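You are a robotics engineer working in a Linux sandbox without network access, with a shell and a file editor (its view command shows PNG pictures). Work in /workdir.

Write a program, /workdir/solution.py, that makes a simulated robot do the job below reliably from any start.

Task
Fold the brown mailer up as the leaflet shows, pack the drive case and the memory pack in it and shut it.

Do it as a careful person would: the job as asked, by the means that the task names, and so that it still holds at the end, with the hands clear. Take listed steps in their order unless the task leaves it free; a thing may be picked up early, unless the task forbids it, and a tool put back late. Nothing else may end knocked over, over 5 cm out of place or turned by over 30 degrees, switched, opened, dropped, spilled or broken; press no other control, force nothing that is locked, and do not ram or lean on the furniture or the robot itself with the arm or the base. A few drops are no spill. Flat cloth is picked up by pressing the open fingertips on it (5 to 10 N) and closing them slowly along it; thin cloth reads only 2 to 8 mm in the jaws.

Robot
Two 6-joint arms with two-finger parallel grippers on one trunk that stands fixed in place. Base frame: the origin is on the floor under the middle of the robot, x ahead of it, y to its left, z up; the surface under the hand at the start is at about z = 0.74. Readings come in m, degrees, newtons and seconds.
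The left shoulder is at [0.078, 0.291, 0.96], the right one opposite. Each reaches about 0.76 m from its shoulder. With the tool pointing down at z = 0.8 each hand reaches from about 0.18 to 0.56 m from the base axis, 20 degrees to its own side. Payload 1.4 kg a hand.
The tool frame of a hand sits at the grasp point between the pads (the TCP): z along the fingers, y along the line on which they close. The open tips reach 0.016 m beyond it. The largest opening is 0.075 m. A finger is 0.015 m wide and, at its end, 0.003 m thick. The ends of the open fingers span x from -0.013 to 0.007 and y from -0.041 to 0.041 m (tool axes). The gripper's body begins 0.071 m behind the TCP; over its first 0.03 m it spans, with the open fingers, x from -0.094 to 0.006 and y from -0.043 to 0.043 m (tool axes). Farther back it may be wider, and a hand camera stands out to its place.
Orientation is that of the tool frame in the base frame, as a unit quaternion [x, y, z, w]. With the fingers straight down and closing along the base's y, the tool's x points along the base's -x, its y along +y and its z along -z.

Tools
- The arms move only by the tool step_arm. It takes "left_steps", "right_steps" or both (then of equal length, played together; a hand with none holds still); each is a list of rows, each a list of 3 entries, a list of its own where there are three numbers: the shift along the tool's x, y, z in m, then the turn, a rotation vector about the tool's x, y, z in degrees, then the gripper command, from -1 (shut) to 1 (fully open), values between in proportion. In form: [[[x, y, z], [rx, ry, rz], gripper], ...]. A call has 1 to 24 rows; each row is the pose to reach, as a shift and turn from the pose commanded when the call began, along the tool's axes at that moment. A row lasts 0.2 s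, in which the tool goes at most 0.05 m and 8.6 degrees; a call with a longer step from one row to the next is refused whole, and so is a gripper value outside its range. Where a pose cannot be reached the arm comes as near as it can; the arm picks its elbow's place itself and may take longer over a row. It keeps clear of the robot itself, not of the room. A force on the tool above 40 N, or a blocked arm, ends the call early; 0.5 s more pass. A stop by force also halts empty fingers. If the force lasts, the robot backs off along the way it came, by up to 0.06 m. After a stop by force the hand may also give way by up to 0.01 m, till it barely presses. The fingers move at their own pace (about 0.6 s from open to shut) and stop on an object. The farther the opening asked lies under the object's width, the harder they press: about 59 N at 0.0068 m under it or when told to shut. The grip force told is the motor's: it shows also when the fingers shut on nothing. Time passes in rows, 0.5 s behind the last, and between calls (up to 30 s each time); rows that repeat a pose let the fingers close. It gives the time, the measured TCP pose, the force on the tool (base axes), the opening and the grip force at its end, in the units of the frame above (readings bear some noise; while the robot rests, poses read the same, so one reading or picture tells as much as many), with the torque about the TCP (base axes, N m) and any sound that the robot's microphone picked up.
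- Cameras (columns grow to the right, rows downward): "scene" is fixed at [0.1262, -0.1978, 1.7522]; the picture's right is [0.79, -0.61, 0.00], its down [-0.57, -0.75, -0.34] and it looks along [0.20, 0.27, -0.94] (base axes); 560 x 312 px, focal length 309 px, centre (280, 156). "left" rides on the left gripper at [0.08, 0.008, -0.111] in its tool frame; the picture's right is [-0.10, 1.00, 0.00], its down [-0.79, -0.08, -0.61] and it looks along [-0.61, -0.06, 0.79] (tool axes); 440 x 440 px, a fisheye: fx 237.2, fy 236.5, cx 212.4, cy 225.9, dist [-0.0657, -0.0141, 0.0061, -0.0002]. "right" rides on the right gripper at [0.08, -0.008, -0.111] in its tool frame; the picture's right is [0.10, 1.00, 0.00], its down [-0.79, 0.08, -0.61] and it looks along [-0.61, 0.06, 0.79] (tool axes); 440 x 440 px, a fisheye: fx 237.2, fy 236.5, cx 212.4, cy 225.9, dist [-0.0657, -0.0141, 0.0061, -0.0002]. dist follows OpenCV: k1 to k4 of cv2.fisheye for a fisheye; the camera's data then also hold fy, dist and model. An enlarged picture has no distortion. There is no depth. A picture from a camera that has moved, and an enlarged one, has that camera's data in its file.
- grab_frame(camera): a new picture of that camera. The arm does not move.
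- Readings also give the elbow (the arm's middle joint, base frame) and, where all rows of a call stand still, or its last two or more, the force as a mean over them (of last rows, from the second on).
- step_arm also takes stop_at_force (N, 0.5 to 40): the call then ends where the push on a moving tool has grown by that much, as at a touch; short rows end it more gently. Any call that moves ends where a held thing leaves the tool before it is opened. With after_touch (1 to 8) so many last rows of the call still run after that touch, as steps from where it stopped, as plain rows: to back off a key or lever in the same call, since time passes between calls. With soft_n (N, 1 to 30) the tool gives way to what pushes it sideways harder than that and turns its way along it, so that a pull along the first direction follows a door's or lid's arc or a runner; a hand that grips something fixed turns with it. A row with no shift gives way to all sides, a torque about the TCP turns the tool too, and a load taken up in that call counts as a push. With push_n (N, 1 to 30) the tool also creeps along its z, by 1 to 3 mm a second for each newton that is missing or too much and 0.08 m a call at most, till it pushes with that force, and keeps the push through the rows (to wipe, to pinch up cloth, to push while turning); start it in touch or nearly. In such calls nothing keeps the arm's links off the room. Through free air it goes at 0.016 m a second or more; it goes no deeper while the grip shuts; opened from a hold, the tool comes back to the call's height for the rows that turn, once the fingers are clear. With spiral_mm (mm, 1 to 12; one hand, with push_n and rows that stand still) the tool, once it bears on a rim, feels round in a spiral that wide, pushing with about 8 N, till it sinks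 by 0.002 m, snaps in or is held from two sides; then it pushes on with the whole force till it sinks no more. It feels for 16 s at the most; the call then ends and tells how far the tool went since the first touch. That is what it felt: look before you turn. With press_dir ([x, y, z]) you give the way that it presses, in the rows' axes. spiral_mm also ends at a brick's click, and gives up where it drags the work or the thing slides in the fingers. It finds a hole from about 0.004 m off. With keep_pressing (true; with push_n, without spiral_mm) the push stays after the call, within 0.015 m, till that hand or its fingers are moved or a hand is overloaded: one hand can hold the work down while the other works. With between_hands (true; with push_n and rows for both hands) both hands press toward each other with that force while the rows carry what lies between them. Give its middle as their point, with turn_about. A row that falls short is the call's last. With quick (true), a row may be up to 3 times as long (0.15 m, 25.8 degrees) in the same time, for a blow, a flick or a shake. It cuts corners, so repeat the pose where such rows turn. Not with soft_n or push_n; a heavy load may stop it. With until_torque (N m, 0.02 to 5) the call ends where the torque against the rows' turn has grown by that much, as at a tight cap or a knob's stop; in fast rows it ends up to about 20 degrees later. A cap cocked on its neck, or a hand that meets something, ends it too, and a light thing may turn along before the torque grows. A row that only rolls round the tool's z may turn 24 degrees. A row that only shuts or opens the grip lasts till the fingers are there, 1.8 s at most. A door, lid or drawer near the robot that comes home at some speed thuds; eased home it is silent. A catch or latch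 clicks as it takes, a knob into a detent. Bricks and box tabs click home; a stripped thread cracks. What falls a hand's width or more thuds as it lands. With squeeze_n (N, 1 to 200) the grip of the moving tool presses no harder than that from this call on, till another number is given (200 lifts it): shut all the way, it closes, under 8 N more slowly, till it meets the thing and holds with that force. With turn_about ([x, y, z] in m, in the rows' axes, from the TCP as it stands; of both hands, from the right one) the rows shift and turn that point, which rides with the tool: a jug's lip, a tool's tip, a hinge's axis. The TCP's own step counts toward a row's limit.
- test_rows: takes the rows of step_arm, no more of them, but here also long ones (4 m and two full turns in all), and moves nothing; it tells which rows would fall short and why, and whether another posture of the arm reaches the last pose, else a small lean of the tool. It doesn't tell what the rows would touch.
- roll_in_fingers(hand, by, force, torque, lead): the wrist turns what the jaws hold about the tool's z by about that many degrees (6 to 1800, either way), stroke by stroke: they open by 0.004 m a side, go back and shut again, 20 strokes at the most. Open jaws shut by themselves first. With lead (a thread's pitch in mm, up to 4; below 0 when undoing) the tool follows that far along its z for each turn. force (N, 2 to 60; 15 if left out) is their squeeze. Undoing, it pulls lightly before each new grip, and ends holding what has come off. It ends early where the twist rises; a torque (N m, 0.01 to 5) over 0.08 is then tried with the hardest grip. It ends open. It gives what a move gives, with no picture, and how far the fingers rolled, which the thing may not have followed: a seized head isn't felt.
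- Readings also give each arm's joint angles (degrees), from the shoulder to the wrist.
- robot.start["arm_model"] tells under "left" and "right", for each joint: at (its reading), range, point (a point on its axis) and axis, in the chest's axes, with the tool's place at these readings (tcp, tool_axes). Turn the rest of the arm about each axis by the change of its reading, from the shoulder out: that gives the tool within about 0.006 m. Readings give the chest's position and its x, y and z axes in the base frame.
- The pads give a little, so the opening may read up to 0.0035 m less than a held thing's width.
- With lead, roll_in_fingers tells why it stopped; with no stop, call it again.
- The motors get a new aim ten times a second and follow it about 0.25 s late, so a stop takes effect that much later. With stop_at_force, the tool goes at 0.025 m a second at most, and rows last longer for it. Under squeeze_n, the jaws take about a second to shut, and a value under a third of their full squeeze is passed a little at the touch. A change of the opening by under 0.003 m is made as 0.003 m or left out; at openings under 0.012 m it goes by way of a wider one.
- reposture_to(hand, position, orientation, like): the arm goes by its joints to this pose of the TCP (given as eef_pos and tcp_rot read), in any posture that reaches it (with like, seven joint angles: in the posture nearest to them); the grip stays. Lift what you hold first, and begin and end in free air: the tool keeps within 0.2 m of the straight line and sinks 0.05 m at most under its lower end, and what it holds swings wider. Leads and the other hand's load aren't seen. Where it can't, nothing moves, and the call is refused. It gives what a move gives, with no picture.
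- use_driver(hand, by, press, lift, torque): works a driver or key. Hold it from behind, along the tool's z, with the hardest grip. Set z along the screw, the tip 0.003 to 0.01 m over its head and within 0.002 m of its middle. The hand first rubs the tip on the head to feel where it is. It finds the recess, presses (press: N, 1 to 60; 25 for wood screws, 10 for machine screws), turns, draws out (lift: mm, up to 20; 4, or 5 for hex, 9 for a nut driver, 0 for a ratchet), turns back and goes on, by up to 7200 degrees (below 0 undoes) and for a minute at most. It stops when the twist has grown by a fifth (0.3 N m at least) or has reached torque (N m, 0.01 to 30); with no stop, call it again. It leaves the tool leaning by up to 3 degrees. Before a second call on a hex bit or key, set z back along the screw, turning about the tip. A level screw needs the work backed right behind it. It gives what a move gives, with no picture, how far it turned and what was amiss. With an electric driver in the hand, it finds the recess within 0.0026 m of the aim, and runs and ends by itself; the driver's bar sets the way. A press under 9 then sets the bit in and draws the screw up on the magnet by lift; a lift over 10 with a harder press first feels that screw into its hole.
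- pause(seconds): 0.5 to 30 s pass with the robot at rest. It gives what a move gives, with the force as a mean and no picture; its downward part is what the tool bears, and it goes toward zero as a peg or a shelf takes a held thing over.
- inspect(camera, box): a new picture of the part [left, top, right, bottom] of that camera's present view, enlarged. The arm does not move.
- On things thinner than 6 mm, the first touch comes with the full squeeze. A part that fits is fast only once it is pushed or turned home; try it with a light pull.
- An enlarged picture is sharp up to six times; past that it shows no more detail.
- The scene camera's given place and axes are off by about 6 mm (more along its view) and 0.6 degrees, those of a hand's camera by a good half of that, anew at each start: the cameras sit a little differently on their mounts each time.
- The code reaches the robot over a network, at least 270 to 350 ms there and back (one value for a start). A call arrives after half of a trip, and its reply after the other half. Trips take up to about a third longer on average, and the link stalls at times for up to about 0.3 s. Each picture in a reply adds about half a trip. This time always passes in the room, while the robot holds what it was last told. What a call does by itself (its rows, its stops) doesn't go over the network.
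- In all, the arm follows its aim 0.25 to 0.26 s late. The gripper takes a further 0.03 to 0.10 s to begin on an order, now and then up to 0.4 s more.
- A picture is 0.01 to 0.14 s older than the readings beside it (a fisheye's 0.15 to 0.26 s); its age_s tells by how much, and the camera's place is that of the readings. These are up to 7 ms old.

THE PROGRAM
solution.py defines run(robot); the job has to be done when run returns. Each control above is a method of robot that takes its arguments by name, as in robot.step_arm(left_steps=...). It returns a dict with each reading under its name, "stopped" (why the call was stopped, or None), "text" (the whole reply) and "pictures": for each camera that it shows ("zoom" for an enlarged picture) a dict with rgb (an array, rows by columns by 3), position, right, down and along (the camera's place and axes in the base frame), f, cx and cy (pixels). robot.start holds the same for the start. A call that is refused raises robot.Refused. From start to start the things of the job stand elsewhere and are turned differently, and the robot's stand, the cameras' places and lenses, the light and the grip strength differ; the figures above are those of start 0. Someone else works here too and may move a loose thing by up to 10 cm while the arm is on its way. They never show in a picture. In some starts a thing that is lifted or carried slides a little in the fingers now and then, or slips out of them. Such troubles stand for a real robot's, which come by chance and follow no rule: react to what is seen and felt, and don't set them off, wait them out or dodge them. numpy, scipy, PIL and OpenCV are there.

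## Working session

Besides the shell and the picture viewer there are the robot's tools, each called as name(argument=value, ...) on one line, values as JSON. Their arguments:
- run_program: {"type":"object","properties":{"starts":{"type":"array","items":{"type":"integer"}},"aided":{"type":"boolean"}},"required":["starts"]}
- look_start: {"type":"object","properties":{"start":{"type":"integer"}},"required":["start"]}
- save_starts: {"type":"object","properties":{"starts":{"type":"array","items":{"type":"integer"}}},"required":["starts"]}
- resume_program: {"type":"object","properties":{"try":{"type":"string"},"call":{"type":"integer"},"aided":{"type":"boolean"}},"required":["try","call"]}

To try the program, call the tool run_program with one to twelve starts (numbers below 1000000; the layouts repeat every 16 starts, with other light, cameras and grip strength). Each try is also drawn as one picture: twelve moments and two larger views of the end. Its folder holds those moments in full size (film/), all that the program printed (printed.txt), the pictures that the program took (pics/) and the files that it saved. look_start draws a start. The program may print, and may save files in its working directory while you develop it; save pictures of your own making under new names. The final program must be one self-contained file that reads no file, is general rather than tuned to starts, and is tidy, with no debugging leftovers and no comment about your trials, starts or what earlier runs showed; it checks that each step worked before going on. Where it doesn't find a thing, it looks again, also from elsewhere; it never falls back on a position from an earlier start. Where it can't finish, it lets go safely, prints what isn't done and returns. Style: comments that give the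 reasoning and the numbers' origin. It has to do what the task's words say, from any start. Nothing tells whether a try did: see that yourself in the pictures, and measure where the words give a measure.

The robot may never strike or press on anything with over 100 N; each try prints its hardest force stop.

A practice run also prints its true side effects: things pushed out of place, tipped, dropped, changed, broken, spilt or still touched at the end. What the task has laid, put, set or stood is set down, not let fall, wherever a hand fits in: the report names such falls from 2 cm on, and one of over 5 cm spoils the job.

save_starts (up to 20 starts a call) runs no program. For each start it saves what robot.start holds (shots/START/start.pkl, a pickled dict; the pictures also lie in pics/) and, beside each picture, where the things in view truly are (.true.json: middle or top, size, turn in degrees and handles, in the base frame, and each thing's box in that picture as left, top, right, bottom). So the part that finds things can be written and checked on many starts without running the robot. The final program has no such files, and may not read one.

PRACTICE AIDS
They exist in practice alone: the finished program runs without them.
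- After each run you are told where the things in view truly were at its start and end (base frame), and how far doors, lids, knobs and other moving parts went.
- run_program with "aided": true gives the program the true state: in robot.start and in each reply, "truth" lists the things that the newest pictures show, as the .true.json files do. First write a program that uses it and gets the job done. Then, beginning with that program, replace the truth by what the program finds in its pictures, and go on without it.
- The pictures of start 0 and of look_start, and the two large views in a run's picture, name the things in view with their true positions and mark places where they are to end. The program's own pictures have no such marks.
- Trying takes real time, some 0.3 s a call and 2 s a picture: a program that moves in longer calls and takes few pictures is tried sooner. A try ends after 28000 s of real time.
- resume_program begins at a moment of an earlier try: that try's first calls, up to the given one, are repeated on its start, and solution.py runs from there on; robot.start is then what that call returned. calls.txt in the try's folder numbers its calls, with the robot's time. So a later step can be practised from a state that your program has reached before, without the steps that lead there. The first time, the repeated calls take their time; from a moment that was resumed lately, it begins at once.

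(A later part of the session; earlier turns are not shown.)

```bash
cd /workdir && cat dev/src/74_sides.py dev/src/77_pack.py
```

```text
# ------------------------------------------------------------------ ears and side walls

class Sides(Work):
    """Leaflet, steps 3 to 5, first on the left and then on the right."""

    def pinch_front(self, side):
        """Take the standing front wall from above; that holds the mailer and keeps the wall up."""
        T = self.box.hand(side, (-54.5, 57, 40), -90, 31, -90)
        over = T @ pose(-60 * Z)
        self.rig.move({self.arm[side]: self.reach(side, over, grip_for(56)) + [over] + stroke(over, T, 12)
                       + [(T, NO_LOAD, SHUT)] * 6})
        self.pinched(side, "the front wall")

    def ear_finger(self, wall, side, deg, clear=0.0):
        """Shut fingers against the outside of an ear that is folded by `deg`."""
        ear, along = (wall + " ear", side), np.interp(deg, (85, 125), (126, 133))
        spot = (-82 if wall == "front" else 69, side * along, -4 - clear)
        at = apply(self.box.panel_poses({ear: deg}, np.eye(4))[ear], spot) * (1, side, 1)
        if wall == "front":
            return self.box.hand(side, at, -85, 46, -80)
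        return self.box.hand(side, at, np.interp(deg, (0, 118, 146), (-12, 32, 46)), 50,
                             np.interp(deg, (0, 118, 146), (-100, -56, -42)))

    def fold_ear(self, wall, side, top):
        rig, arm = self.rig, self.arm[side]
        now = self.box.fold[wall + " ear", side]

        def push(deg):
            T, ahead = (self.ear_finger(wall, side, deg, c) for c in (0, -1))
            return T, 1.6 * (ahead - T)[:3, 3]

        first = self.ear_finger(wall, side, now, 14)
        before = shifted(first, self.way(side, (0, 45, 35)))
        rig.move({arm: self.reach(side, before, SHUT) + stroke(before, first, 15)})
        rig.move({arm: [push(a) for a in steps(now, top, 8)] + [push(top)]})
        self.dwell(5)
        note(self, arm, 'dwelt')  # dbg
        path = [self.ear_finger(wall, side, a) for a in steps(top, 75, 12)]
        rig.move({arm: path + stroke(path[-1], shifted(path[-1], self.way(side, (0, 65, 55))), 20)})

    def nudge_lid(self, side):
        """Push the lid upright by a wing, so that the back wall stands as steep as it can."""
        beside, behind, ahead = (self.box.hand(side, (u, v, 122), 0, 55, -90)
                                 for u, v in ((105, 165), (105, 108), (48, 108)))
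        back = blend(ahead, behind, 0.6)
        self.rig.move({self.arm[side]: self.reach(side, beside, SHUT) + stroke(beside, behind, 20)
                       + stroke(behind, ahead, 8) + stroke(ahead, back, 6) + stroke(back, beside, 20)})

    def side_hand(self, side, v, z, opening, lean):
        """Fingers across a side wall, the end of the outer one's pad at (v, z)."""
        T = self.box.hand(side, (-22, v, z), 0, lean, -90, (0, opening / 2, TIP))
        tip = apply(T, (0, side * opening / 2, TIP))
        R = rot(self.way(1, -Y), np.interp(v, (105, 145), (18, 0)))     # keeps the motor off the lid
        return pose(tip - R @ tip, R) @ T

    def side_rows(self, side, rows):
        """Waypoints from rows of (v, z, opening, lean, push along v, push along z)."""
        return [(self.side_hand(side, *row[:4]), self.way(side, (0, *row[4:])), grip_for(row[2]))
                for row in rows]

    def get_under_side(self, side):
        """Slide the shut fingers along the table till they are under the outer wall."""
        first = self.side_hand(side, 238, 6, 0, 50)
        over = shifted(first, 60 * Z)
        self.rig.move({self.arm[side]: self.reach(side, over, SHUT) + stroke(over, first, 15) + self.side_rows(
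            side, [(v, 6, 0, 50, np.interp(v, (150, 180), (-2, 0)), 0) for v in steps(238, 150, 11)])})

    def raise_side(self, side):
        """Push the outer wall upright."""
        rows = []
        for a in steps(8, 92, 7):
            (v, z), (dv, dz) = polar(53, a), polar(1, a + 90)
            rows.append((93 + v - 4 * dv, 1.4 + z - 4 * dz, 0, 53, 2.5 * dv, 2.5 * dz))
        self.rig.move({self.arm[side]: self.side_rows(side, rows)})
        self.dwell(3)

    def roll_side(self, side):
        """One finger rolls the inner wall over the ears and down while the other keeps the outer up."""
        rig, arm = self.rig, self.arm[side]

        def by_inner(v, z, opening, lean, *push):
            dv, dz = polar(opening, -lean)
            return (v + dv, z + dz, opening, lean, *push)

        first = 86 + 0.65 * (self.box.fold["top", side] + self.box.fold["inner", side])
        v, z = polar(17, first)
        rig.move({arm: self.side_rows(side, [by_inner(*row, 55, -2, lift) for *row, lift in (
            (96, 60, 6, 1.3), (96, 68, 14, 1.3), (95, 74, 22, 1.3), (93 + v, 62.6 + z, 30, 1), (93 + v, 62.6 + z, 30, 0.5))])})
        note(self, arm, 'up', (0, -side * arm.opening / 2, TIP))  # dbg
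        over = []
        for a in steps(first, 215, 7):
            r, lean = np.interp(a, (first, 180), (17, 22)), np.interp(a, (120, 160, 215), (55, 40, 0))
            v, z = polar(r, a)
            opening = max(30 * (a < 170), (np.interp(a, (160, 190), (7, 0.5)) - v) / np.cos(lean * DEG))
            dv, dz = polar(np.interp(a - first, (0, 25), (2.5, 150 / r)), a + 88)
            over.append(by_inner(93 + v, 62.6 + z, opening, lean, min(dv, -1), dz))
        for i in range(0, len(over), 3):
            rig.move({arm: self.side_rows(side, over[i:i + 3])})
            note(self, arm, i, (0, -side * arm.opening / 2, TIP))  # dbg
        deep = self.side_hand(side, 95, 17, 32, 0)
        rig.move({arm: [(T, NO_LOAD, grip_for(32)) for T in stroke(arm.goal, deep, 6)]})
        note(self, arm, 'deep', (0, side * arm.opening / 2, TIP))  # dbg
        rig.move({arm: [(self.side_hand(side, 95, 17, g, 0), NO_LOAD, SHUT) for g in (24, 15, 9, 9, 9)]})
        note(self, arm, f'shut {arm.opening}')  # dbg
        require(7 < arm.opening < 10.5, "the side wall did not close round the ears")   # three layers

    def click_tabs(self, side):
        """Push the inner wall down in a loosened grip, and rock it till its tabs find their slots."""
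        rig, arm, heard = self.rig, self.arm[side], self.rig.clicks

        def rocked(deg, torque, force):
            T = self.side_hand(side, 95 + 0.8 * deg, 17, 9 + 0.8 * deg, -deg)
            return T, np.r_[-force * Z, torque * side * self.way(1, X)]

        rig.move({arm: [rocked(0, 0, f) for f in (0, 0, 5, 10, 15, 20)]}, squeeze_n=18)
        for deg, torque in ((1, 0.5), (2, 0.9), (4, 1.0), (6, 1.0), (9, 1.0)):
            rig.move({arm: [rocked(deg, torque, 20)] * 2})
            note(self, arm, deg)  # dbg
            if rig.clicks > heard:
                break
        rig.move({arm: [rocked(0, torque * f, 20 * f) for f in (0.7, 0.4, 0, 0)]})
        rig.move({arm: [arm.goal] * 2}, squeeze_n=200)
        return rig.clicks > heard

    def ears(self, side):
        for wall, top in (("back", 146), ("front", 134)):
            self.fold_ear(wall, side, top)
            self.look({(wall + " ear", side): 83, "back": 86})

    def close(self, side):
        heard = self.rig.clicks
        self.raise_side(side)
        self.look({("outer", side): 90})
        self.roll_side(side)
        self.click_tabs(side)
        require(self.rig.clicks > heard, "the tabs did not click")
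        self.box.fold.update({("outer", side): 90, ("top", side): 81, ("inner", side): 99})

    def run(self):
        rig, left = self.rig, self.rig.left
        self.stand_by(1)
        self.pinch_front(-1)
        self.look({"front": 90})
        self.hold(-1)
        self.carry(BENCH)
        self.press(-1, 14)
        self.look({"front": 90, "back": 86, ("back ear", 1): -10, ("front ear", 1): -10})
        self.ears(1)
        self.nudge_lid(1)
        self.look({"back": 86, ("inner", 1): 17})
        keep(self, 'ears')  # dbg
        self.get_under_side(1)
        self.close(1)
        self.let_go(-1, 70)
        self.look({"front": 90, "back": 90})
        self.hold(1)
        self.carry(BENCH)
        self.press(1, 10)
        self.look({("back ear", -1): -10, ("front ear", -1): -10})
        keep(self, 'left')  # dbg
        self.ears(-1)
        # The right side lies flat, so the mailer is tipped to let the finger under it.
        flat = left.goal
        high = self.tipped(np.array([0, 94, 0]), -12, 0) @ flat
        rig.move({left: [flat] + stroke(flat, high, 12, 3)})
        self.get_under_side(-1)
        rig.move({left: stroke(high, flat, 12, 2)})
        self.press(1, 12)
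        self.look({("outer", -1): 8})
        self.close(-1)
        self.let_go(1, 70)
        self.look()
        self.hold(-1)
        self.carry(BENCH)
        self.let_go(-1, 70)


# ------------------------------------------------------------------ the things to pack

class Packing(Work):
    """Finds the two items, moves them out of the way of the folding, and lays them in the mailer."""
    SQUEEZE = 20    # N: ample for things of this size, and light enough for a carton

    def search(self, item):
        """Find the item anywhere on the table; if the scene camera does not show it, the hands look round."""
        rig, table = self.rig, self.table
        for side, y in ((0, 0), (1, 300), (-1, 300), (1, 60), (-1, 60)):
            if side:
                self.go(side, hand((340, side * y, 920), -15 * side), OPEN)
            view = rig.look(self.arm[side]) if side else rig.overview()
            place, score = item.find(view, table.plan, (table.inside > 10) & (table.leaflet > 10))
            print('search', item.name, place, round(score, 2))  # dbg
            if score > 0.55:
                item.place = place
                return
            if side:
                self.stand_by(side)
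        raise Failed(f"the {item.name} was not found")

    def grasp(self, item, place, leans):
        """The best way to take the item when it lies at `place`: (side, hand in the item's frame)."""
        things, options = cKDTree(self.things(item)), []
        side = 1 if place[1] > 0 else -1
        arm = self.arm[side]
        for lean in leans:
            for turn in (0, 180):
                grasp = pose(R=rot(Z, turn)) @ hand(Z, 0, lean)
                T = on_table(*place) @ grasp
                room = min(things.query(hand_points(T, item.size[1] + 16))[0].min(), gap_to_stand(T) - 5)
                if room > 1 and max(arm.angles_for(shifted(T, z * Z), arm.home)[1] for z in (0, 60)) < 1:
                    options.append((min(room, 20) - abs(wrap(place[2] + turn + 15 * side)) / 10, side, grasp))
            if options:
                return max(options, key=lambda option: option[0])[1:]

    def pick(self, item, leans):
        """Take the item across its middle, after a last look from right above it."""
        rig = self.rig
        for _ in range(6):
            found = self.grasp(item, item.place, leans)
            require(found, f"no hand gets at the {item.name}")
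            side, grasp = found
            arm, was = self.arm[side], item.place
            self.go(side, shifted(on_table(*was) @ grasp, 55 * Z), OPEN)
            view = rig.look(arm)
            place, score = item.find(view, Plan(was[:2], (170, 170), 2.0))
            dump_item(self, item, view, 'over')  # dbg
            print('over', item.name, place, round(score, 2), item_error(self, item, place))  # dbg
            if score < 0.55:
                self.stand_by(side)
                self.search(item)
                continue
            item.place = np.r_[place[:2], was[2] + wrap(place[2] - was[2], 180)]
            if np.abs(item.place - was).max() < 10:
                break
        T = on_table(*item.place) @ grasp
        near = shifted(T, 25 * Z)
        rig.move({arm: stroke(arm.goal, near, 12) + stroke(near, T, 7)})
        rig.settle(arm)
        for _ in range(4):      # a light grip shuts slowly
            before = arm.opening
            rig.move({arm: [(T, NO_LOAD, SHUT)] * 5}, squeeze_n=self.SQUEEZE)
            if before - arm.opening < 0.5:
                break
        note(self, arm, f'{item.name} {arm.opening}')  # dbg
        rig.carrying = True
        self.holds(side, item)
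        return side, grasp

    def holds(self, side, item):
        if abs(self.arm[side].opening - item.size[1]) > 4:
            raise Slipped(f"the {item.name} is not in the fingers")

    def set_down(self, side, item, T):
        """Lower the item till it bears on what is under it, let go and rise clear of it."""
        rig, arm = self.rig, self.arm[side]
        rig.move({arm: stroke(arm.goal, T, 5) + [(T, -1.5 * Z)] * 2})
        note(self, arm, 'down')  # dbg
        rig.carrying, loose = False, grip_for(item.size[1] + 7)
        rig.move({arm: [(T, NO_LOAD, loose)] * 4 + stroke(T, shifted(T, 24 * Z), 8)}, squeeze_n=200)

    def shift(self, item, taken):
        """Put the item on the nearest free spot of the table outside the cells `taken`."""
        table, plan = self.table, self.table.plan
        for other in self.items:
            if other is not item:
                taken = taken | plan.cover([other.outline], on_table(*other.place))
        room = np.minimum(np.minimum(plan.distance(taken), table.leaflet - 30) - item.size[0] / 2, table.inside - 35)
        cost = np.linalg.norm(plan.xy - item.place[:2], axis=2) + 25 * np.maximum(15 - room, 0)
        cost[plan.xy[..., 1] * item.place[1] < 0] = np.inf
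        spots = plan.xy[::3, ::3].reshape(-1, 2)[cost[::3, ::3].argsort(None)[:40]]
        places = (np.r_[xy, -turn * np.sign(xy[1])] for xy in spots for turn in (10, 70))
        place = next((p for p in places if all(self.grasp(item, p, [lean]) for lean in (5, item.lean))), None)
        require(place is not None, f"there is no room to put the {item.name} aside")
        print('shift', item.name, item.place, place)  # dbg
        side, grasp = self.pick(item, (item.lean, 15, 30, 0))
        arm = self.arm[side]
        if grasp[0, 0] > 0:     # taken the other way round
            place[2] += 180
        T, held = on_table(*place) @ grasp, apply(inv(arm.goal), item.points())
        self.rig.move({arm: stroke(arm.goal, shifted(arm.goal, 15 * Z), 8)})
        self.rig.move({arm: free_way(self.rig, arm, shifted(T, 15 * Z), self.things(item), held, 10)})
        self.holds(side, item)
        self.set_down(side, item, T)
        item.place = place
        self.stand_by(side)

    def clear_away(self, frames):
        """Move the items off where the blank, on its way through `frames`, and low hands will come."""
        plan = self.table.plan
        taken = plan.cover([rectangle(180, 330, -260, -100), rectangle(-60, 45, 200, 290)], frames[-1])
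        taken |= plan.cover([rectangle(-90, 80, -225, 225), rectangle(-40, 55, -290, 290)], on_table(*BENCH))
        for F in frames:
            taken |= plan.cover(BLANK, F)
        for item in self.items:
            if (self.table.at(plan.distance(taken), item.points()).min() < 12
                    or not self.grasp(item, item.place, [item.lean])):
                self.shift(item, taken)

    def in_box(self, item, side, *spot, turn=0.0):
        """The hand that has the item at a spot of the mailer; it leans away from the lid."""
        R = rot(-Y, item.roll) @ rot(Z, turn - item.turn * side)
        return self.box.frame @ pose(spot, R) @ hand(Z, 0, item.lean)

    def look_inside(self, item, side):
        """Look into the mailer from above. Returns the item's place on its floor, or None."""
        box = self.box
        self.go(side, box.hand(side, (-15, -25, 105), -90), OPEN)
        self.look()
        plan, view = Plan(box.place[:2], (130, 160), 2.0), self.rig.look(self.arm[side])
        place, score = item.find(view, plan, plan.cover([rectangle(-45, 45, -70, 70)], box.frame), THICK)
        dump_item(self, item, view, 'inside'); in_box(self)  # dbg
        print('inside', place_of(inv(box.frame) @ on_table(*place)), round(score, 2), item_error(self, item, place))  # dbg
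        return place_of(inv(box.frame) @ on_table(*place))

    def put(self, item, u, v):
        """Carry the item to the mailer's side, over the wall and down to just above (u, v) on its floor."""
        rig = self.rig
        side, _ = self.pick(item, [item.lean])
        arm = self.arm[side]
        held = apply(inv(arm.goal), item.points())

        def through(first, *legs):
            path = first
            for *spot, speed in legs:
                path += stroke(path[-1], self.in_box(item, side, *spot), speed)
            rig.move({arm: path})

        rig.move({arm: stroke(arm.goal, shifted(arm.goal, 18 * Z), 9)})
        through(free_way(rig, arm, self.in_box(item, side, -20, 200 * side, 18), self.things(item), held, 12),
                (-20, 195 * side, 95, 24), (u - 10, 0.6 * v, 95, 24))
        self.look()
        through([arm.goal], (u - 5, 0.6 * v, 95, 12), (u, 0.6 * v, 74, 10))
        rig.settle(arm)
        through([arm.goal], (u, 0.6 * v, 40, 10))
        rig.settle(arm)
        through([arm.goal], (u, v, 28, 6))
        rig.settle(arm)
        note(self, arm, 'over')  # dbg
        self.holds(side, item)
        return side

    def pack_memory(self, end):
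        """The memory pack goes crosswise to one end."""
        rig, box, item = self.rig, self.box, self.items[0]
        if self.again:
            self.search(item)
        side = self.put(item, 3, 28 * end)
        self.set_down(side, item, self.in_box(item, side, 3, 28 * end, THICK))
        item.place = None

        # The open fingers have no room nearer to the wall, so they shut and push the pack on.
        def finger(v, z):
            return box.hand(end, (3, v, z), 0, item.lean)

        arm = self.arm[side]
        rig.move({arm: [(finger(-6, 34), NO_LOAD, SHUT)] * 4 + stroke(finger(-6, 34), finger(-6, 10), 8)
                  + stroke(finger(-6, 10), finger(29, 10), 5)})
        rig.settle(arm)
        rig.move({arm: [finger(17, 10)] + stroke(finger(17, 10), shifted(finger(17, 90), self.way(1, -25 * X)), 20)})
        self.look_inside(item, side)
        self.stand_by(side)

    def pack_drive(self, end):
        """The drive case goes lengthwise to the other end, and is then slid up to the pack."""
        rig, item = self.rig, self.items[1]
        if self.again:
            self.search(item)
        side = self.put(item, 11, 27 * end)
        arm, level = self.arm[side], THICK + item.size[1] / 2 * item.roll * DEG
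        rig.move({arm: stroke(arm.goal, self.in_box(item, side, 11, 27 * end, level + 5), 5)})
        self.set_down(side, item, self.in_box(item, side, 11, 23 * end, level))
        item.place = None
        rig.move({arm: stroke(arm.goal, arm.goal @ pose(-70 * Z), 20)})
        self.look_inside(item, side)

    def run(self):
        for side in self.arm:
            self.stand_by(side)
        self.look({"lid": 0})
        end = 1 if self.items[0].place[1] > 0 else -1
        self.keep_trying(self.pack_memory, end, times=5)
        self.keep_trying(self.pack_drive, -end, times=5)
```

```bash
cd /workdir && cat dev/src/78_lid.py dev/src/80_run.py dev/x0.py dev/x2.py dev/devutil.py
```

```text
# ------------------------------------------------------------------ the lid

class Lid(Work):
    """Leaflet, steps 6 and 7.

    The lid has no catch: it stays shut because the flap springs against the front wall. So the
    flap is never folded by more than it takes to get it in, and the wings just to a right angle.
    """
    UPRIGHT = Mailer((0, 0, 0)).panel_poses({"back": 90}, np.eye(4))["lid"]
    # The way in, with the fingertips astride lid and flap: their angles, the opening, the hand's
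    # roll, and the force downward and toward the lid that the two creases then take.
    ROOF = np.array([(16, 52, 64, 0, 0, 0), (19, 68, 64, -4, 1.4, 0), (23, 90, 62, -8, 2.5, 0.8),
                     (25, 108, 58, -10, 3.2, 1.5), (27, 117, 51, -10, 3.5, 1.3), (34, 117, 48.5, 0, 3.2, 0),
                     (45, 117, 47, 13, 2.4, 0), (56, 117, 47, 20, 2.1, 0), (66, 115, 48, 26, 2.1, 0)])

    def on_lid(self, T):
        """Carry a pose given for the upright lid along to where the lid leans."""
        return self.box.panel_poses()["lid"] @ inv(self.box.frame @ self.UPRIGHT) @ T

    def pinch_lid(self, side):
        """Take the upright lid by one wing, with the fingertips reaching past the wing's crease."""
        T = self.on_lid(self.box.hand(side, (54, 66, 98), -90, 70, -90))
        before = shifted(T, self.way(side, (0, 85, 20)))
        self.rig.move({self.arm[side]: self.reach(side, before, grip_for(44)) + stroke(before, T, 15)
                       + [(T, NO_LOAD, SHUT)] * 6})
        self.pinched(side, "the lid")

    def bend(self, arm, at, first, last, force, most, lead=20):
        """Push a panel round its crease; at(angle) gives the pose, the way to push and the grip.

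        The arm is as soft as the card, so the command stays just ahead of the angle that the
        hand has truly reached, and the force grows as long as the hand trails.
        """
        reached = aim = first
        for _ in range(int(abs(last - first) / lead) + 12):
            goal = min(last, max(aim, reached + lead))
            self.push(arm, [(T, force * way, grip) for T, way, grip in map(at, steps(aim, goal, 8))])
            aim = goal
            tips, way = [apply(at(a)[0], TIP * Z) for a in (aim, aim - 10)], at(aim - 5)[1]
            lag = (tips[0] - apply(arm.loaded_pose(), TIP * Z)) @ way
            reached = aim - 10 * lag / ((tips[0] - tips[1]) @ way)
            if (aim == last and reached > last - 4) or (force >= most and (aim == last or aim - reached > lead)):
                break
            force = np.clip(force + min(0.25 * lag, 1.2), 1, most)
        note(self, arm, f'bent {aim:.0f} {reached:.0f} F{force:.1f}')  # dbg

    def steer(self, arm, legs, most=3):
        """Go through lists of (pose, force, grip); between them, add the force that was missing."""
        extra = np.zeros(3)
        for leg in legs:
            self.rig.move({arm: [(T, force + extra, grip) for T, force, grip in leg]})
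            lag = apply(arm.goal, TIP * Z) - apply(arm.loaded_pose(), TIP * Z)
            extra = np.clip(extra + 0.2 * lag, -most, most)
            note(self, arm, f'{lag}')  # dbg

    def straddle(self, panel, ahead, past, opening):
        """An open hand at a wing or the flap; its near pad ends `ahead` of the lid, `past` the crease."""
        if panel == "flap":
            side, at, lean, roll = 1, (54 - ahead, 18, 167 - past), 36, np.interp(past, (-35, 0), (14, 0))
        else:
            side, at, lean, roll = panel[1], (54 - ahead, 82 - past, 106), np.interp(past, (-20, 35), (62, 80)), 0
        return self.on_lid(self.box.hand(side, at, -90, lean, -90, (0, -opening / 2, TIP), roll))

    def crack_at(self, panel, deg, final=32, clear=0.0):
        """Pose, way to push and grip; from 125 degrees on, the hand goes straight in, 1 mm a degree."""
        arc = min(deg, 125)
        (out, ahead), (back, behind) = polar(41, arc), polar(1, arc - 90)
        off = clear + np.interp(deg, (0, 90, 125), (6, 3, 1.4))
        past, ahead = deg - arc - out - off * back, ahead + off * behind
        ahead = np.interp(deg, (125, 150), (ahead, final - 1.4))
        opening = np.interp(deg, (100, 125, 150), (56, 42, final))
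        T = self.straddle(panel, ahead, past, opening)
        way = self.straddle(panel, ahead - behind * (deg < 125), past + back, opening) - T
        return T, unit(way[:3, 3]), grip_for(opening)

    def crack(self, side, panel, last, force, most, final=32):
        """Bring the open hand to a wing or the flap and fold it with the far pad."""
        arm = self.arm[side]
        first, _, grip = self.crack_at(panel, 0, final, 16)
        before = first @ pose(-25 * Z)
        self.rig.move({arm: self.reach(side, before, grip) + stroke(before, first, 15)
                       + [first, self.crack_at(panel, 0, final, 6)[0]]})
        self.bend(arm, lambda a: self.crack_at(panel, a, final), 0, last, force, most)

    def fold_wing(self, side, final=31):
        """Fold a wing till it and the lid fit between jaws `final` mm apart; it springs back to square."""
        arm, wing = self.arm[side], ("wing", side)
        self.crack(side, wing, 150, 3, 8, final)
        self.push(arm, [(arm.goal, NO_LOAD, arm.grip)] * 2)
        self.dwell(6)
        note(self, arm, f'dwelt {arm.opening}')  # dbg
        self.push(arm, [(self.straddle(wing, *row), NO_LOAD, grip_for(row[2])) for row in (
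            (final, 48, final + 2), (45, 48, 52), *((60, past, 70) for past in (46, 40, 20, 0, -25, -50)))])

    def fold_flap(self):
        self.crack(1, "flap", 110, 6, 10)
        self.dwell(4)
        note(self, self.rig.left, 'dwelt')  # dbg
        rows = [(self.crack_at("flap", a), np.interp(a, (70, 100), (0, 2))) for a in steps(110, 45, 9)]
        self.push(self.rig.left, [(T, force * way, grip) for (T, way, grip), force in rows])

    def flap_hand(self, lid, flap):
        """The left hand on the faces of the flap."""
        upright = Mailer(self.box.place).panel_poses({"back": 90})["flap"]
        T = self.box.hand(1, (54, 25, 182), -90, 45, -90)
        return self.box.panel_poses({"lid": lid, "flap": flap})["flap"] @ inv(upright) @ T

    def pinch_flap(self):
        T = self.flap_hand(0, 44)
        before = T @ pose(-70 * Z)
        self.rig.move({self.rig.left: self.reach(1, before, grip_for(50)) + [before] + stroke(before, T, 15)
                       + [(T, NO_LOAD, SHUT)] * 6})
        self.pinched(1, "the flap")

    def hold_ridge(self, side, force):
        """Press on a side wall's outer edge, which finds its way between the slightly open tips."""
        rig, arm = self.rig, self.arm[side]
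        T = self.box.hand(side, (20, 95, 58.5), 0, 45, -90, (0, 4, TIP))
        before = T @ pose(-30 * Z)
        rig.move({arm: self.reach(side, before, grip_for(8)) + stroke(before, T @ pose(-10 * Z), 7)})
        rig.settle(arm)
        rig.move({arm: stroke(arm.goal, T, 4) + [(T, self.way(side, (0, -1, -f))) for f in steps(0, force, 3)]})

    def lean_lid(self):
        """Draw the lid forward by the flap, so that it stays leaning, and let go."""
        left = self.rig.left

        def lean(a, force):
            P = self.box.panel_poses({"lid": a})["lid"]
            along = min(7, force / np.tan(max(a, 1) * DEG))     # with this the load is downward only
            return self.flap_hand(a, np.interp(a, (20, 38), (46, 35))), force * P[:3, 2] - along * P[:3, 0], SHUT

        stops = (0, 12, 22, 30, 38, 38)
        self.steer(left, [[lean(a, min(2.4, 0.5 + a / 6)) for a in steps(p, q, 3)] for p, q in zip(stops, stops[1:])])
        self.dwell(6)
        T = lean(22, 0)[0]
        self.rig.move({left: [lean(a, (a - 22) / 8) for a in steps(38, 22, 3)]
                       + [(T, NO_LOAD, grip_for(g)) for g in (12, 24, 36, 36)] + stroke(T, T @ pose(-55 * Z), 15)})

    def roof_row(self, k, above=0.0):
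        """The waypoint at row k of ROOF; the near fingertip is 42 mm down the flap."""
        lid, flap, opening, roll, down, back = (np.interp(k, range(len(self.ROOF)), c) for c in self.ROOF.T)
        at = apply(self.box.panel_poses({"lid": lid, "flap": flap})["flap"], (219.5 + 42, 15, 0))
        R = self.box.hand(1, 0 * Z, -90, 36, -90, roll=roll)[:3, :3]
        return pose(at + above * Z - R @ (0, -opening / 2, TIP), R), self.way(1, (back, 0, -down)), grip_for(opening)

    def tuck_flap(self):
        """Bring the lid down with the flap bent under it, till the flap is inside the front wall."""
        first = self.roof_row(0, 30)
        self.rig.move({self.rig.left: self.reach(1, first[0], first[2]) + [first]
                       + [self.roof_row(0, h) for h in steps(30, 0, 7)]})
        self.steer(self.rig.left, [[self.roof_row(k) for k in steps(row, row + 1, 0.25)]
                                   for row in range(len(self.ROOF) - 1)])

    def lid_hand(self, deg, opening=68, roll=-7):
        """The left hand's far pad on the lid: its pose, the way to push and the grip."""
        lid = self.box.panel_poses({"lid": deg})["lid"]
        R = self.box.hand(1, 0 * Z, -90, 36, -90, roll=roll)[:3, :3]
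        return pose(apply(lid, (181.5, 18, 0)) - R @ (0, opening / 2, TIP), R), lid[:3, 2], grip_for(opening)

    def press_shut(self):
        """Take the near finger off the flap and push the lid home with the far one."""
        rig, left = self.rig, self.rig.left
        rows = [self.lid_hand(67, 48, roll) for roll in steps(26, 0, 6)]
        rows += [self.lid_hand(68, g, (48 - g) / 3) for g in steps(48, 68, 4)]
        rig.move({left: [(T, -3.5 * Z, grip) for T, _, grip in rows]})
        self.bend(left, self.lid_hand, 68, 92, 4, 10, 10)
        rig.move({left: [(left.goal, -8 * Z)]})
        self.dwell(8)
        note(self, left, 'dwelt')  # dbg
        rig.move({left: [(left.goal, -3 * Z), left.goal] + stroke(left.goal, shifted(left.goal, 70 * Z), 8)})

    def run(self):
        rig, box, right = self.rig, self.box, self.rig.right
        self.go(1, box.hand(1, (0, 200, 110), -60, 40, -90))
        self.pinch_lid(-1)
        self.look({"lid": 0})
        self.hold(-1)
        self.press(-1, 5)
        self.fold_wing(1)
        self.look({"lid": 0, ("wing", 1): 87})
        self.fold_flap()
        self.look({"lid": 0, "flap": 66})
        self.pinch_flap()
        T, self.holder = right.goal, None
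        rig.move({right: [T, T] + [(T, NO_LOAD, grip_for(20))] * 3
                  + stroke(T, shifted(T, self.way(-1, (0, 90, 20))), 20)})
        self.look({"lid": 0, "flap": 46, ("wing", 1): 87})
        self.hold(1)
        self.press(1, 7)
        self.fold_wing(-1)
        self.look({"lid": 0, "flap": 46, ("wing", -1): 87})
        self.holder = None
        self.hold_ridge(-1, 18)
        self.lean_lid()
        self.look({"lid": 20, "flap": 54, ("wing", 1): 87, ("wing", -1): 87})
        self.tuck_flap()
        self.look({"lid": 66, "flap": 115})
        require(box.fold["lid"] > 58 and box.fold["flap"] > 95, "the flap did not go in")
        self.press_shut()
        self.look({"lid": 90, "flap": 90})
        self.rise(-1, 40)
        for side in self.arm:
            self.stand_by(side)
        self.dwell(10)
        self.look({"lid": 90, "flap": 90})


def run(robot):
    rig = Rig(robot)
    box, table = survey(rig)
    items = [Item("memory pack", (84, 44, 17), True, 0, 30, 0), Item("drive case", (104, 38, 16), False, 90, 8, 14)]
    walls, sides, packing, lid = (part(rig, box, table, items) for part in (Walls, Sides, Packing, Lid))
    for item in items:
        packing.search(item)
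    print('flat', walls.flat_place())  # dbg
    packing.clear_away(walls.drag_frames(walls.flat_place()))
    for part in (walls, sides, packing, lid):
        keep(part, type(part).__name__)  # dbg
        part.run()
USE_TRUTH=False
USE_TRUTH=True
def run_really(robot):
    w=restore(robot,STATE,Packing); w.run(); keep(w,'Lid'); other(w,Lid).run()
# ---- development helpers
import pickle, base64, sys, zlib
np.set_printoptions(precision=1,suppress=True,linewidth=200)
def tname(k):
    if isinstance(k,tuple): return 'brown mailer '+('left ' if k[1]>0 else 'right ')+{'outer':'outer wall','top':'wall top','inner':'inner wall','wing':'lid wing'}.get(k[0],k[0])
    return 'brown mailer '+{'front':'front wall','back':'back wall','flap':'tuck flap'}.get(k,k)
def short(k): return (k[0].replace('front ear','fe').replace('back ear','be')+('L' if k[1]>0 else 'R')) if isinstance(k,tuple) else k
def truth_of(r): return {t['name']:t for t in r.get('truth',[])}
class D: G=None; T={}; fresh={}; seen={}; n=0; t=0; calls=0
def saw(r):
    T=truth_of(r); D.T.update(T); D.fresh.update(T); D.t=r.get('t',D.t)
def changes(T):
    new=[k for k in PANELS if tname(k) in T and abs(T[tname(k)]['now']-D.seen.get(k,0))>1.9]
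    D.seen.update({k:T[tname(k)]['now'] for k in new})
    return ' '.join(f"{short(k)}={D.seen[k]:.0f}" for k in new)
def true_frame(T):
    m=T.get('brown mailer')
    if not m: return None
    A=[(0,0)];B=[m['centre'][:2]]
    for k,p in (('front',(-54,0)),('back',(54,0)),(('outer',1),(0,93)),(('outer',-1),(0,-93))):
        if tname(k) in T: A.append(p);B.append(T[tname(k)]['pivot'][:2])
    A=np.array(A,float);B=np.array(B)*1000; a=A-A.mean(0);b=B-B.mean(0); y0=(m['yaw']+90)*DEG
    yaw=np.degrees(np.arctan2((a[:,0]*b[:,1]-a[:,1]*b[:,0]).sum()+8000*np.sin(y0),(a*b).sum()+8000*np.cos(y0)))
    return on_table(*(B.mean(0)-rot(Z,yaw)[:2,:2]@A.mean(0)),yaw)
def true_state(T):
    F=true_frame(T)
    if F is None or D.G is None: return None,{}
    return place_of(D.G@F),{'floor':T['brown mailer']['tilt'],**{k:T[tname(k)]['now'] for k in PANELS if tname(k) in T}}
def packed(views): return [dict(lens={**v.lens,'rgb':cv2.imencode('.png',v.rgb)[1]},camera=v.camera,open=np.packbits(v.open)) for v in views]
def unpacked(vs):
    out=[]
    for d in vs:
        v=View({**d['lens'],'rgb':cv2.imdecode(d['lens']['rgb'],1)},d['camera']); v.open=np.unpackbits(d['open'])[:v.open.size].reshape(v.open.shape)>0; out.append(v)
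    return out
def print(*a,**k):
    import builtins
    with open('out.txt','a') as f: builtins.print(*a,**k,file=f)
def surveyed(place,views):
    F=true_frame(D.T)
    if F is not None: D.G=on_table(*place)@inv(F); print('G',place-place_of(F))
    pickle.dump(dict(views=packed(views),place=place,truth=D.T,G=D.G),open('survey.pkl','wb')); D.fresh={}
def keep(w,name):
    print(f'--- {name} t={D.t:.0f} call {D.calls}')
    t=w.table
    d=dict(arms=[a.__dict__ for a in w.rig.arms],fix=w.rig.scene_fix,lens={**w.rig.scene.lens,'rgb':None},box=w.box.__dict__,items=[i.__dict__ for i in w.items],G=D.G,
           top=np.packbits(t.top),leaf=np.packbits(t.leaflet==0),points=np.float32(t.points),holder=w.holder and w.holder.side,in_hand=w.in_hand)
    open(name+'.pkl','wb').write(zlib.compress(pickle.dumps(d)))
def restore(robot,blob,cls):
    d=pickle.loads(zlib.decompress(base64.b64decode(blob)))
    def new(c,x): o=c.__new__(c); o.__dict__.update(x); return o
    rig=new(Rig,dict(robot=robot,arms=[new(Arm,x) for x in d['arms']],clicks=0,carrying=False,scene_fix=d['fix'],scene=View({**d['lens'],'rgb':np.zeros((312,560,3),np.uint8)})))
    rig.left,rig.right=rig.arms; D.G=d['G']
    if robot: rig.take(robot.start)
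    p=Plan(); un=lambda b:np.unpackbits(b)[:p.shape[0]*p.shape[1]].reshape(p.shape)>0
    table=new(Table,dict(plan=p,top=un(d['top']),inside=p.distance(~un(d['top'])),leaflet=p.distance(un(d['leaf'])),points=d['points']))
    w=cls(rig,new(Mailer,d['box']),table,[new(Item,x) for x in d['items']])
    w.holder,w.in_hand=d['holder'] and w.arm[d['holder']],d['in_hand']
    return w
def other(w,cls): return cls(w.rig,w.box,w.table,w.items)
def note(w,arm,label,pt=(0,0,TIP)):
    print('  ',label,apply(inv(w.box.frame),apply(arm.loaded_pose(),pt)),np.round(w.box.frame[:3,:3].T@arm.force),changes(truth_of(w.rig.reply)))
def true_item(name):
    t=D.T.get(name)
    if t and D.G is not None: return place_of(D.G@on_table(t['centre'][0]*1000,t['centre'][1]*1000,t['yaw']))
def item_error(w,item,place):
    p=true_item(item.name)
    if p is not None: return np.r_[(place-p)[:2],wrap(place[2]-p[2],180)]
def dump_item(w,item,view,label):
    D.m=getattr(D,'m',0)+1
    pickle.dump(dict(views=packed([view]),name=item.name,label=label,box=w.box.__dict__,place=true_item(item.name),truth=D.T.get(item.name)),open(f'item{D.m:02d}.pkl','wb'))
def in_box(w):
    for it in w.items:
        p=true_item(it.name)
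        if p is not None: print('  in box',it.name,place_of(inv(D.G@true_frame(D.T))@on_table(*p)),D.T[it.name]['centre'][2],D.T[it.name]['tilt'])
USE_TRUTH=False
fit_really=globals().get('fit_mailer')
def fit_mailer(box,views,folds,*a,**k):
    D.n+=1; place,fold=true_state(D.fresh); was=box.place.copy(); f=sys._getframe(2)
    label=f"{type(f.f_locals.get('self')).__name__}.{f.f_code.co_name}+{f.f_lineno-f.f_code.co_firstlineno}"
    pickle.dump(dict(views=packed(views),box=box.__dict__,folds=folds,place=place,fold=fold,label=label,truth=D.fresh,G=D.G),open(f'look{D.n:02d}.pkl','wb'))
    try: out=fit_really(box,views,folds,*a,**k)
    except Failed:
        print('NOT RECOGNISED',box.quality[0]); out=dict.fromkeys(folds,0)
        if not USE_TRUTH: raise
    seen=' '.join(f"{short(k)}:{box.fold[k]:.0f}"+(f"({box.fold[k]-fold[k]:+.0f})" if k in fold else '') for k in folds)
    print(f'L{D.n}',label,box.place,'' if place is None else f'err {box.place-place}',seen,'q',getattr(box,'quality',[0])[0],'|',changes(D.fresh))
    if USE_TRUTH and place is not None:
        box.place=place; box.fold.update({k:v for k,v in fold.items() if k!='floor' or k in folds})
    D.fresh={}
    return out
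class Counted:
    def __init__(s,r): s.r=r; s.start=r.start; s.Refused=r.Refused
    def __getattr__(s,n):
        def call(**k):
            D.calls+=1; r=getattr(s.r,n)(**k); D.t=r.get('t',D.t)
            f=sys._getframe(1); names=[]
            while f and len(names)<6: names.append(f.f_code.co_name); f=f.f_back
            open('log.txt','a').write(f"#{D.calls} {n} {names} {[(a,len(b) if isinstance(b,list) else b) for a,b in k.items()]}\n{r['text'][:1500] if n=='step_arm' else ''}\n"); return r
        return call
run_really=run
def run(robot):
    try: run_really(Counted(robot))
    except Failed as e:
        import traceback,builtins
        for p in (print,builtins.print): p('FAILED',e,[f.name for f in traceback.extract_tb(e.__traceback__)][2:-1])
```

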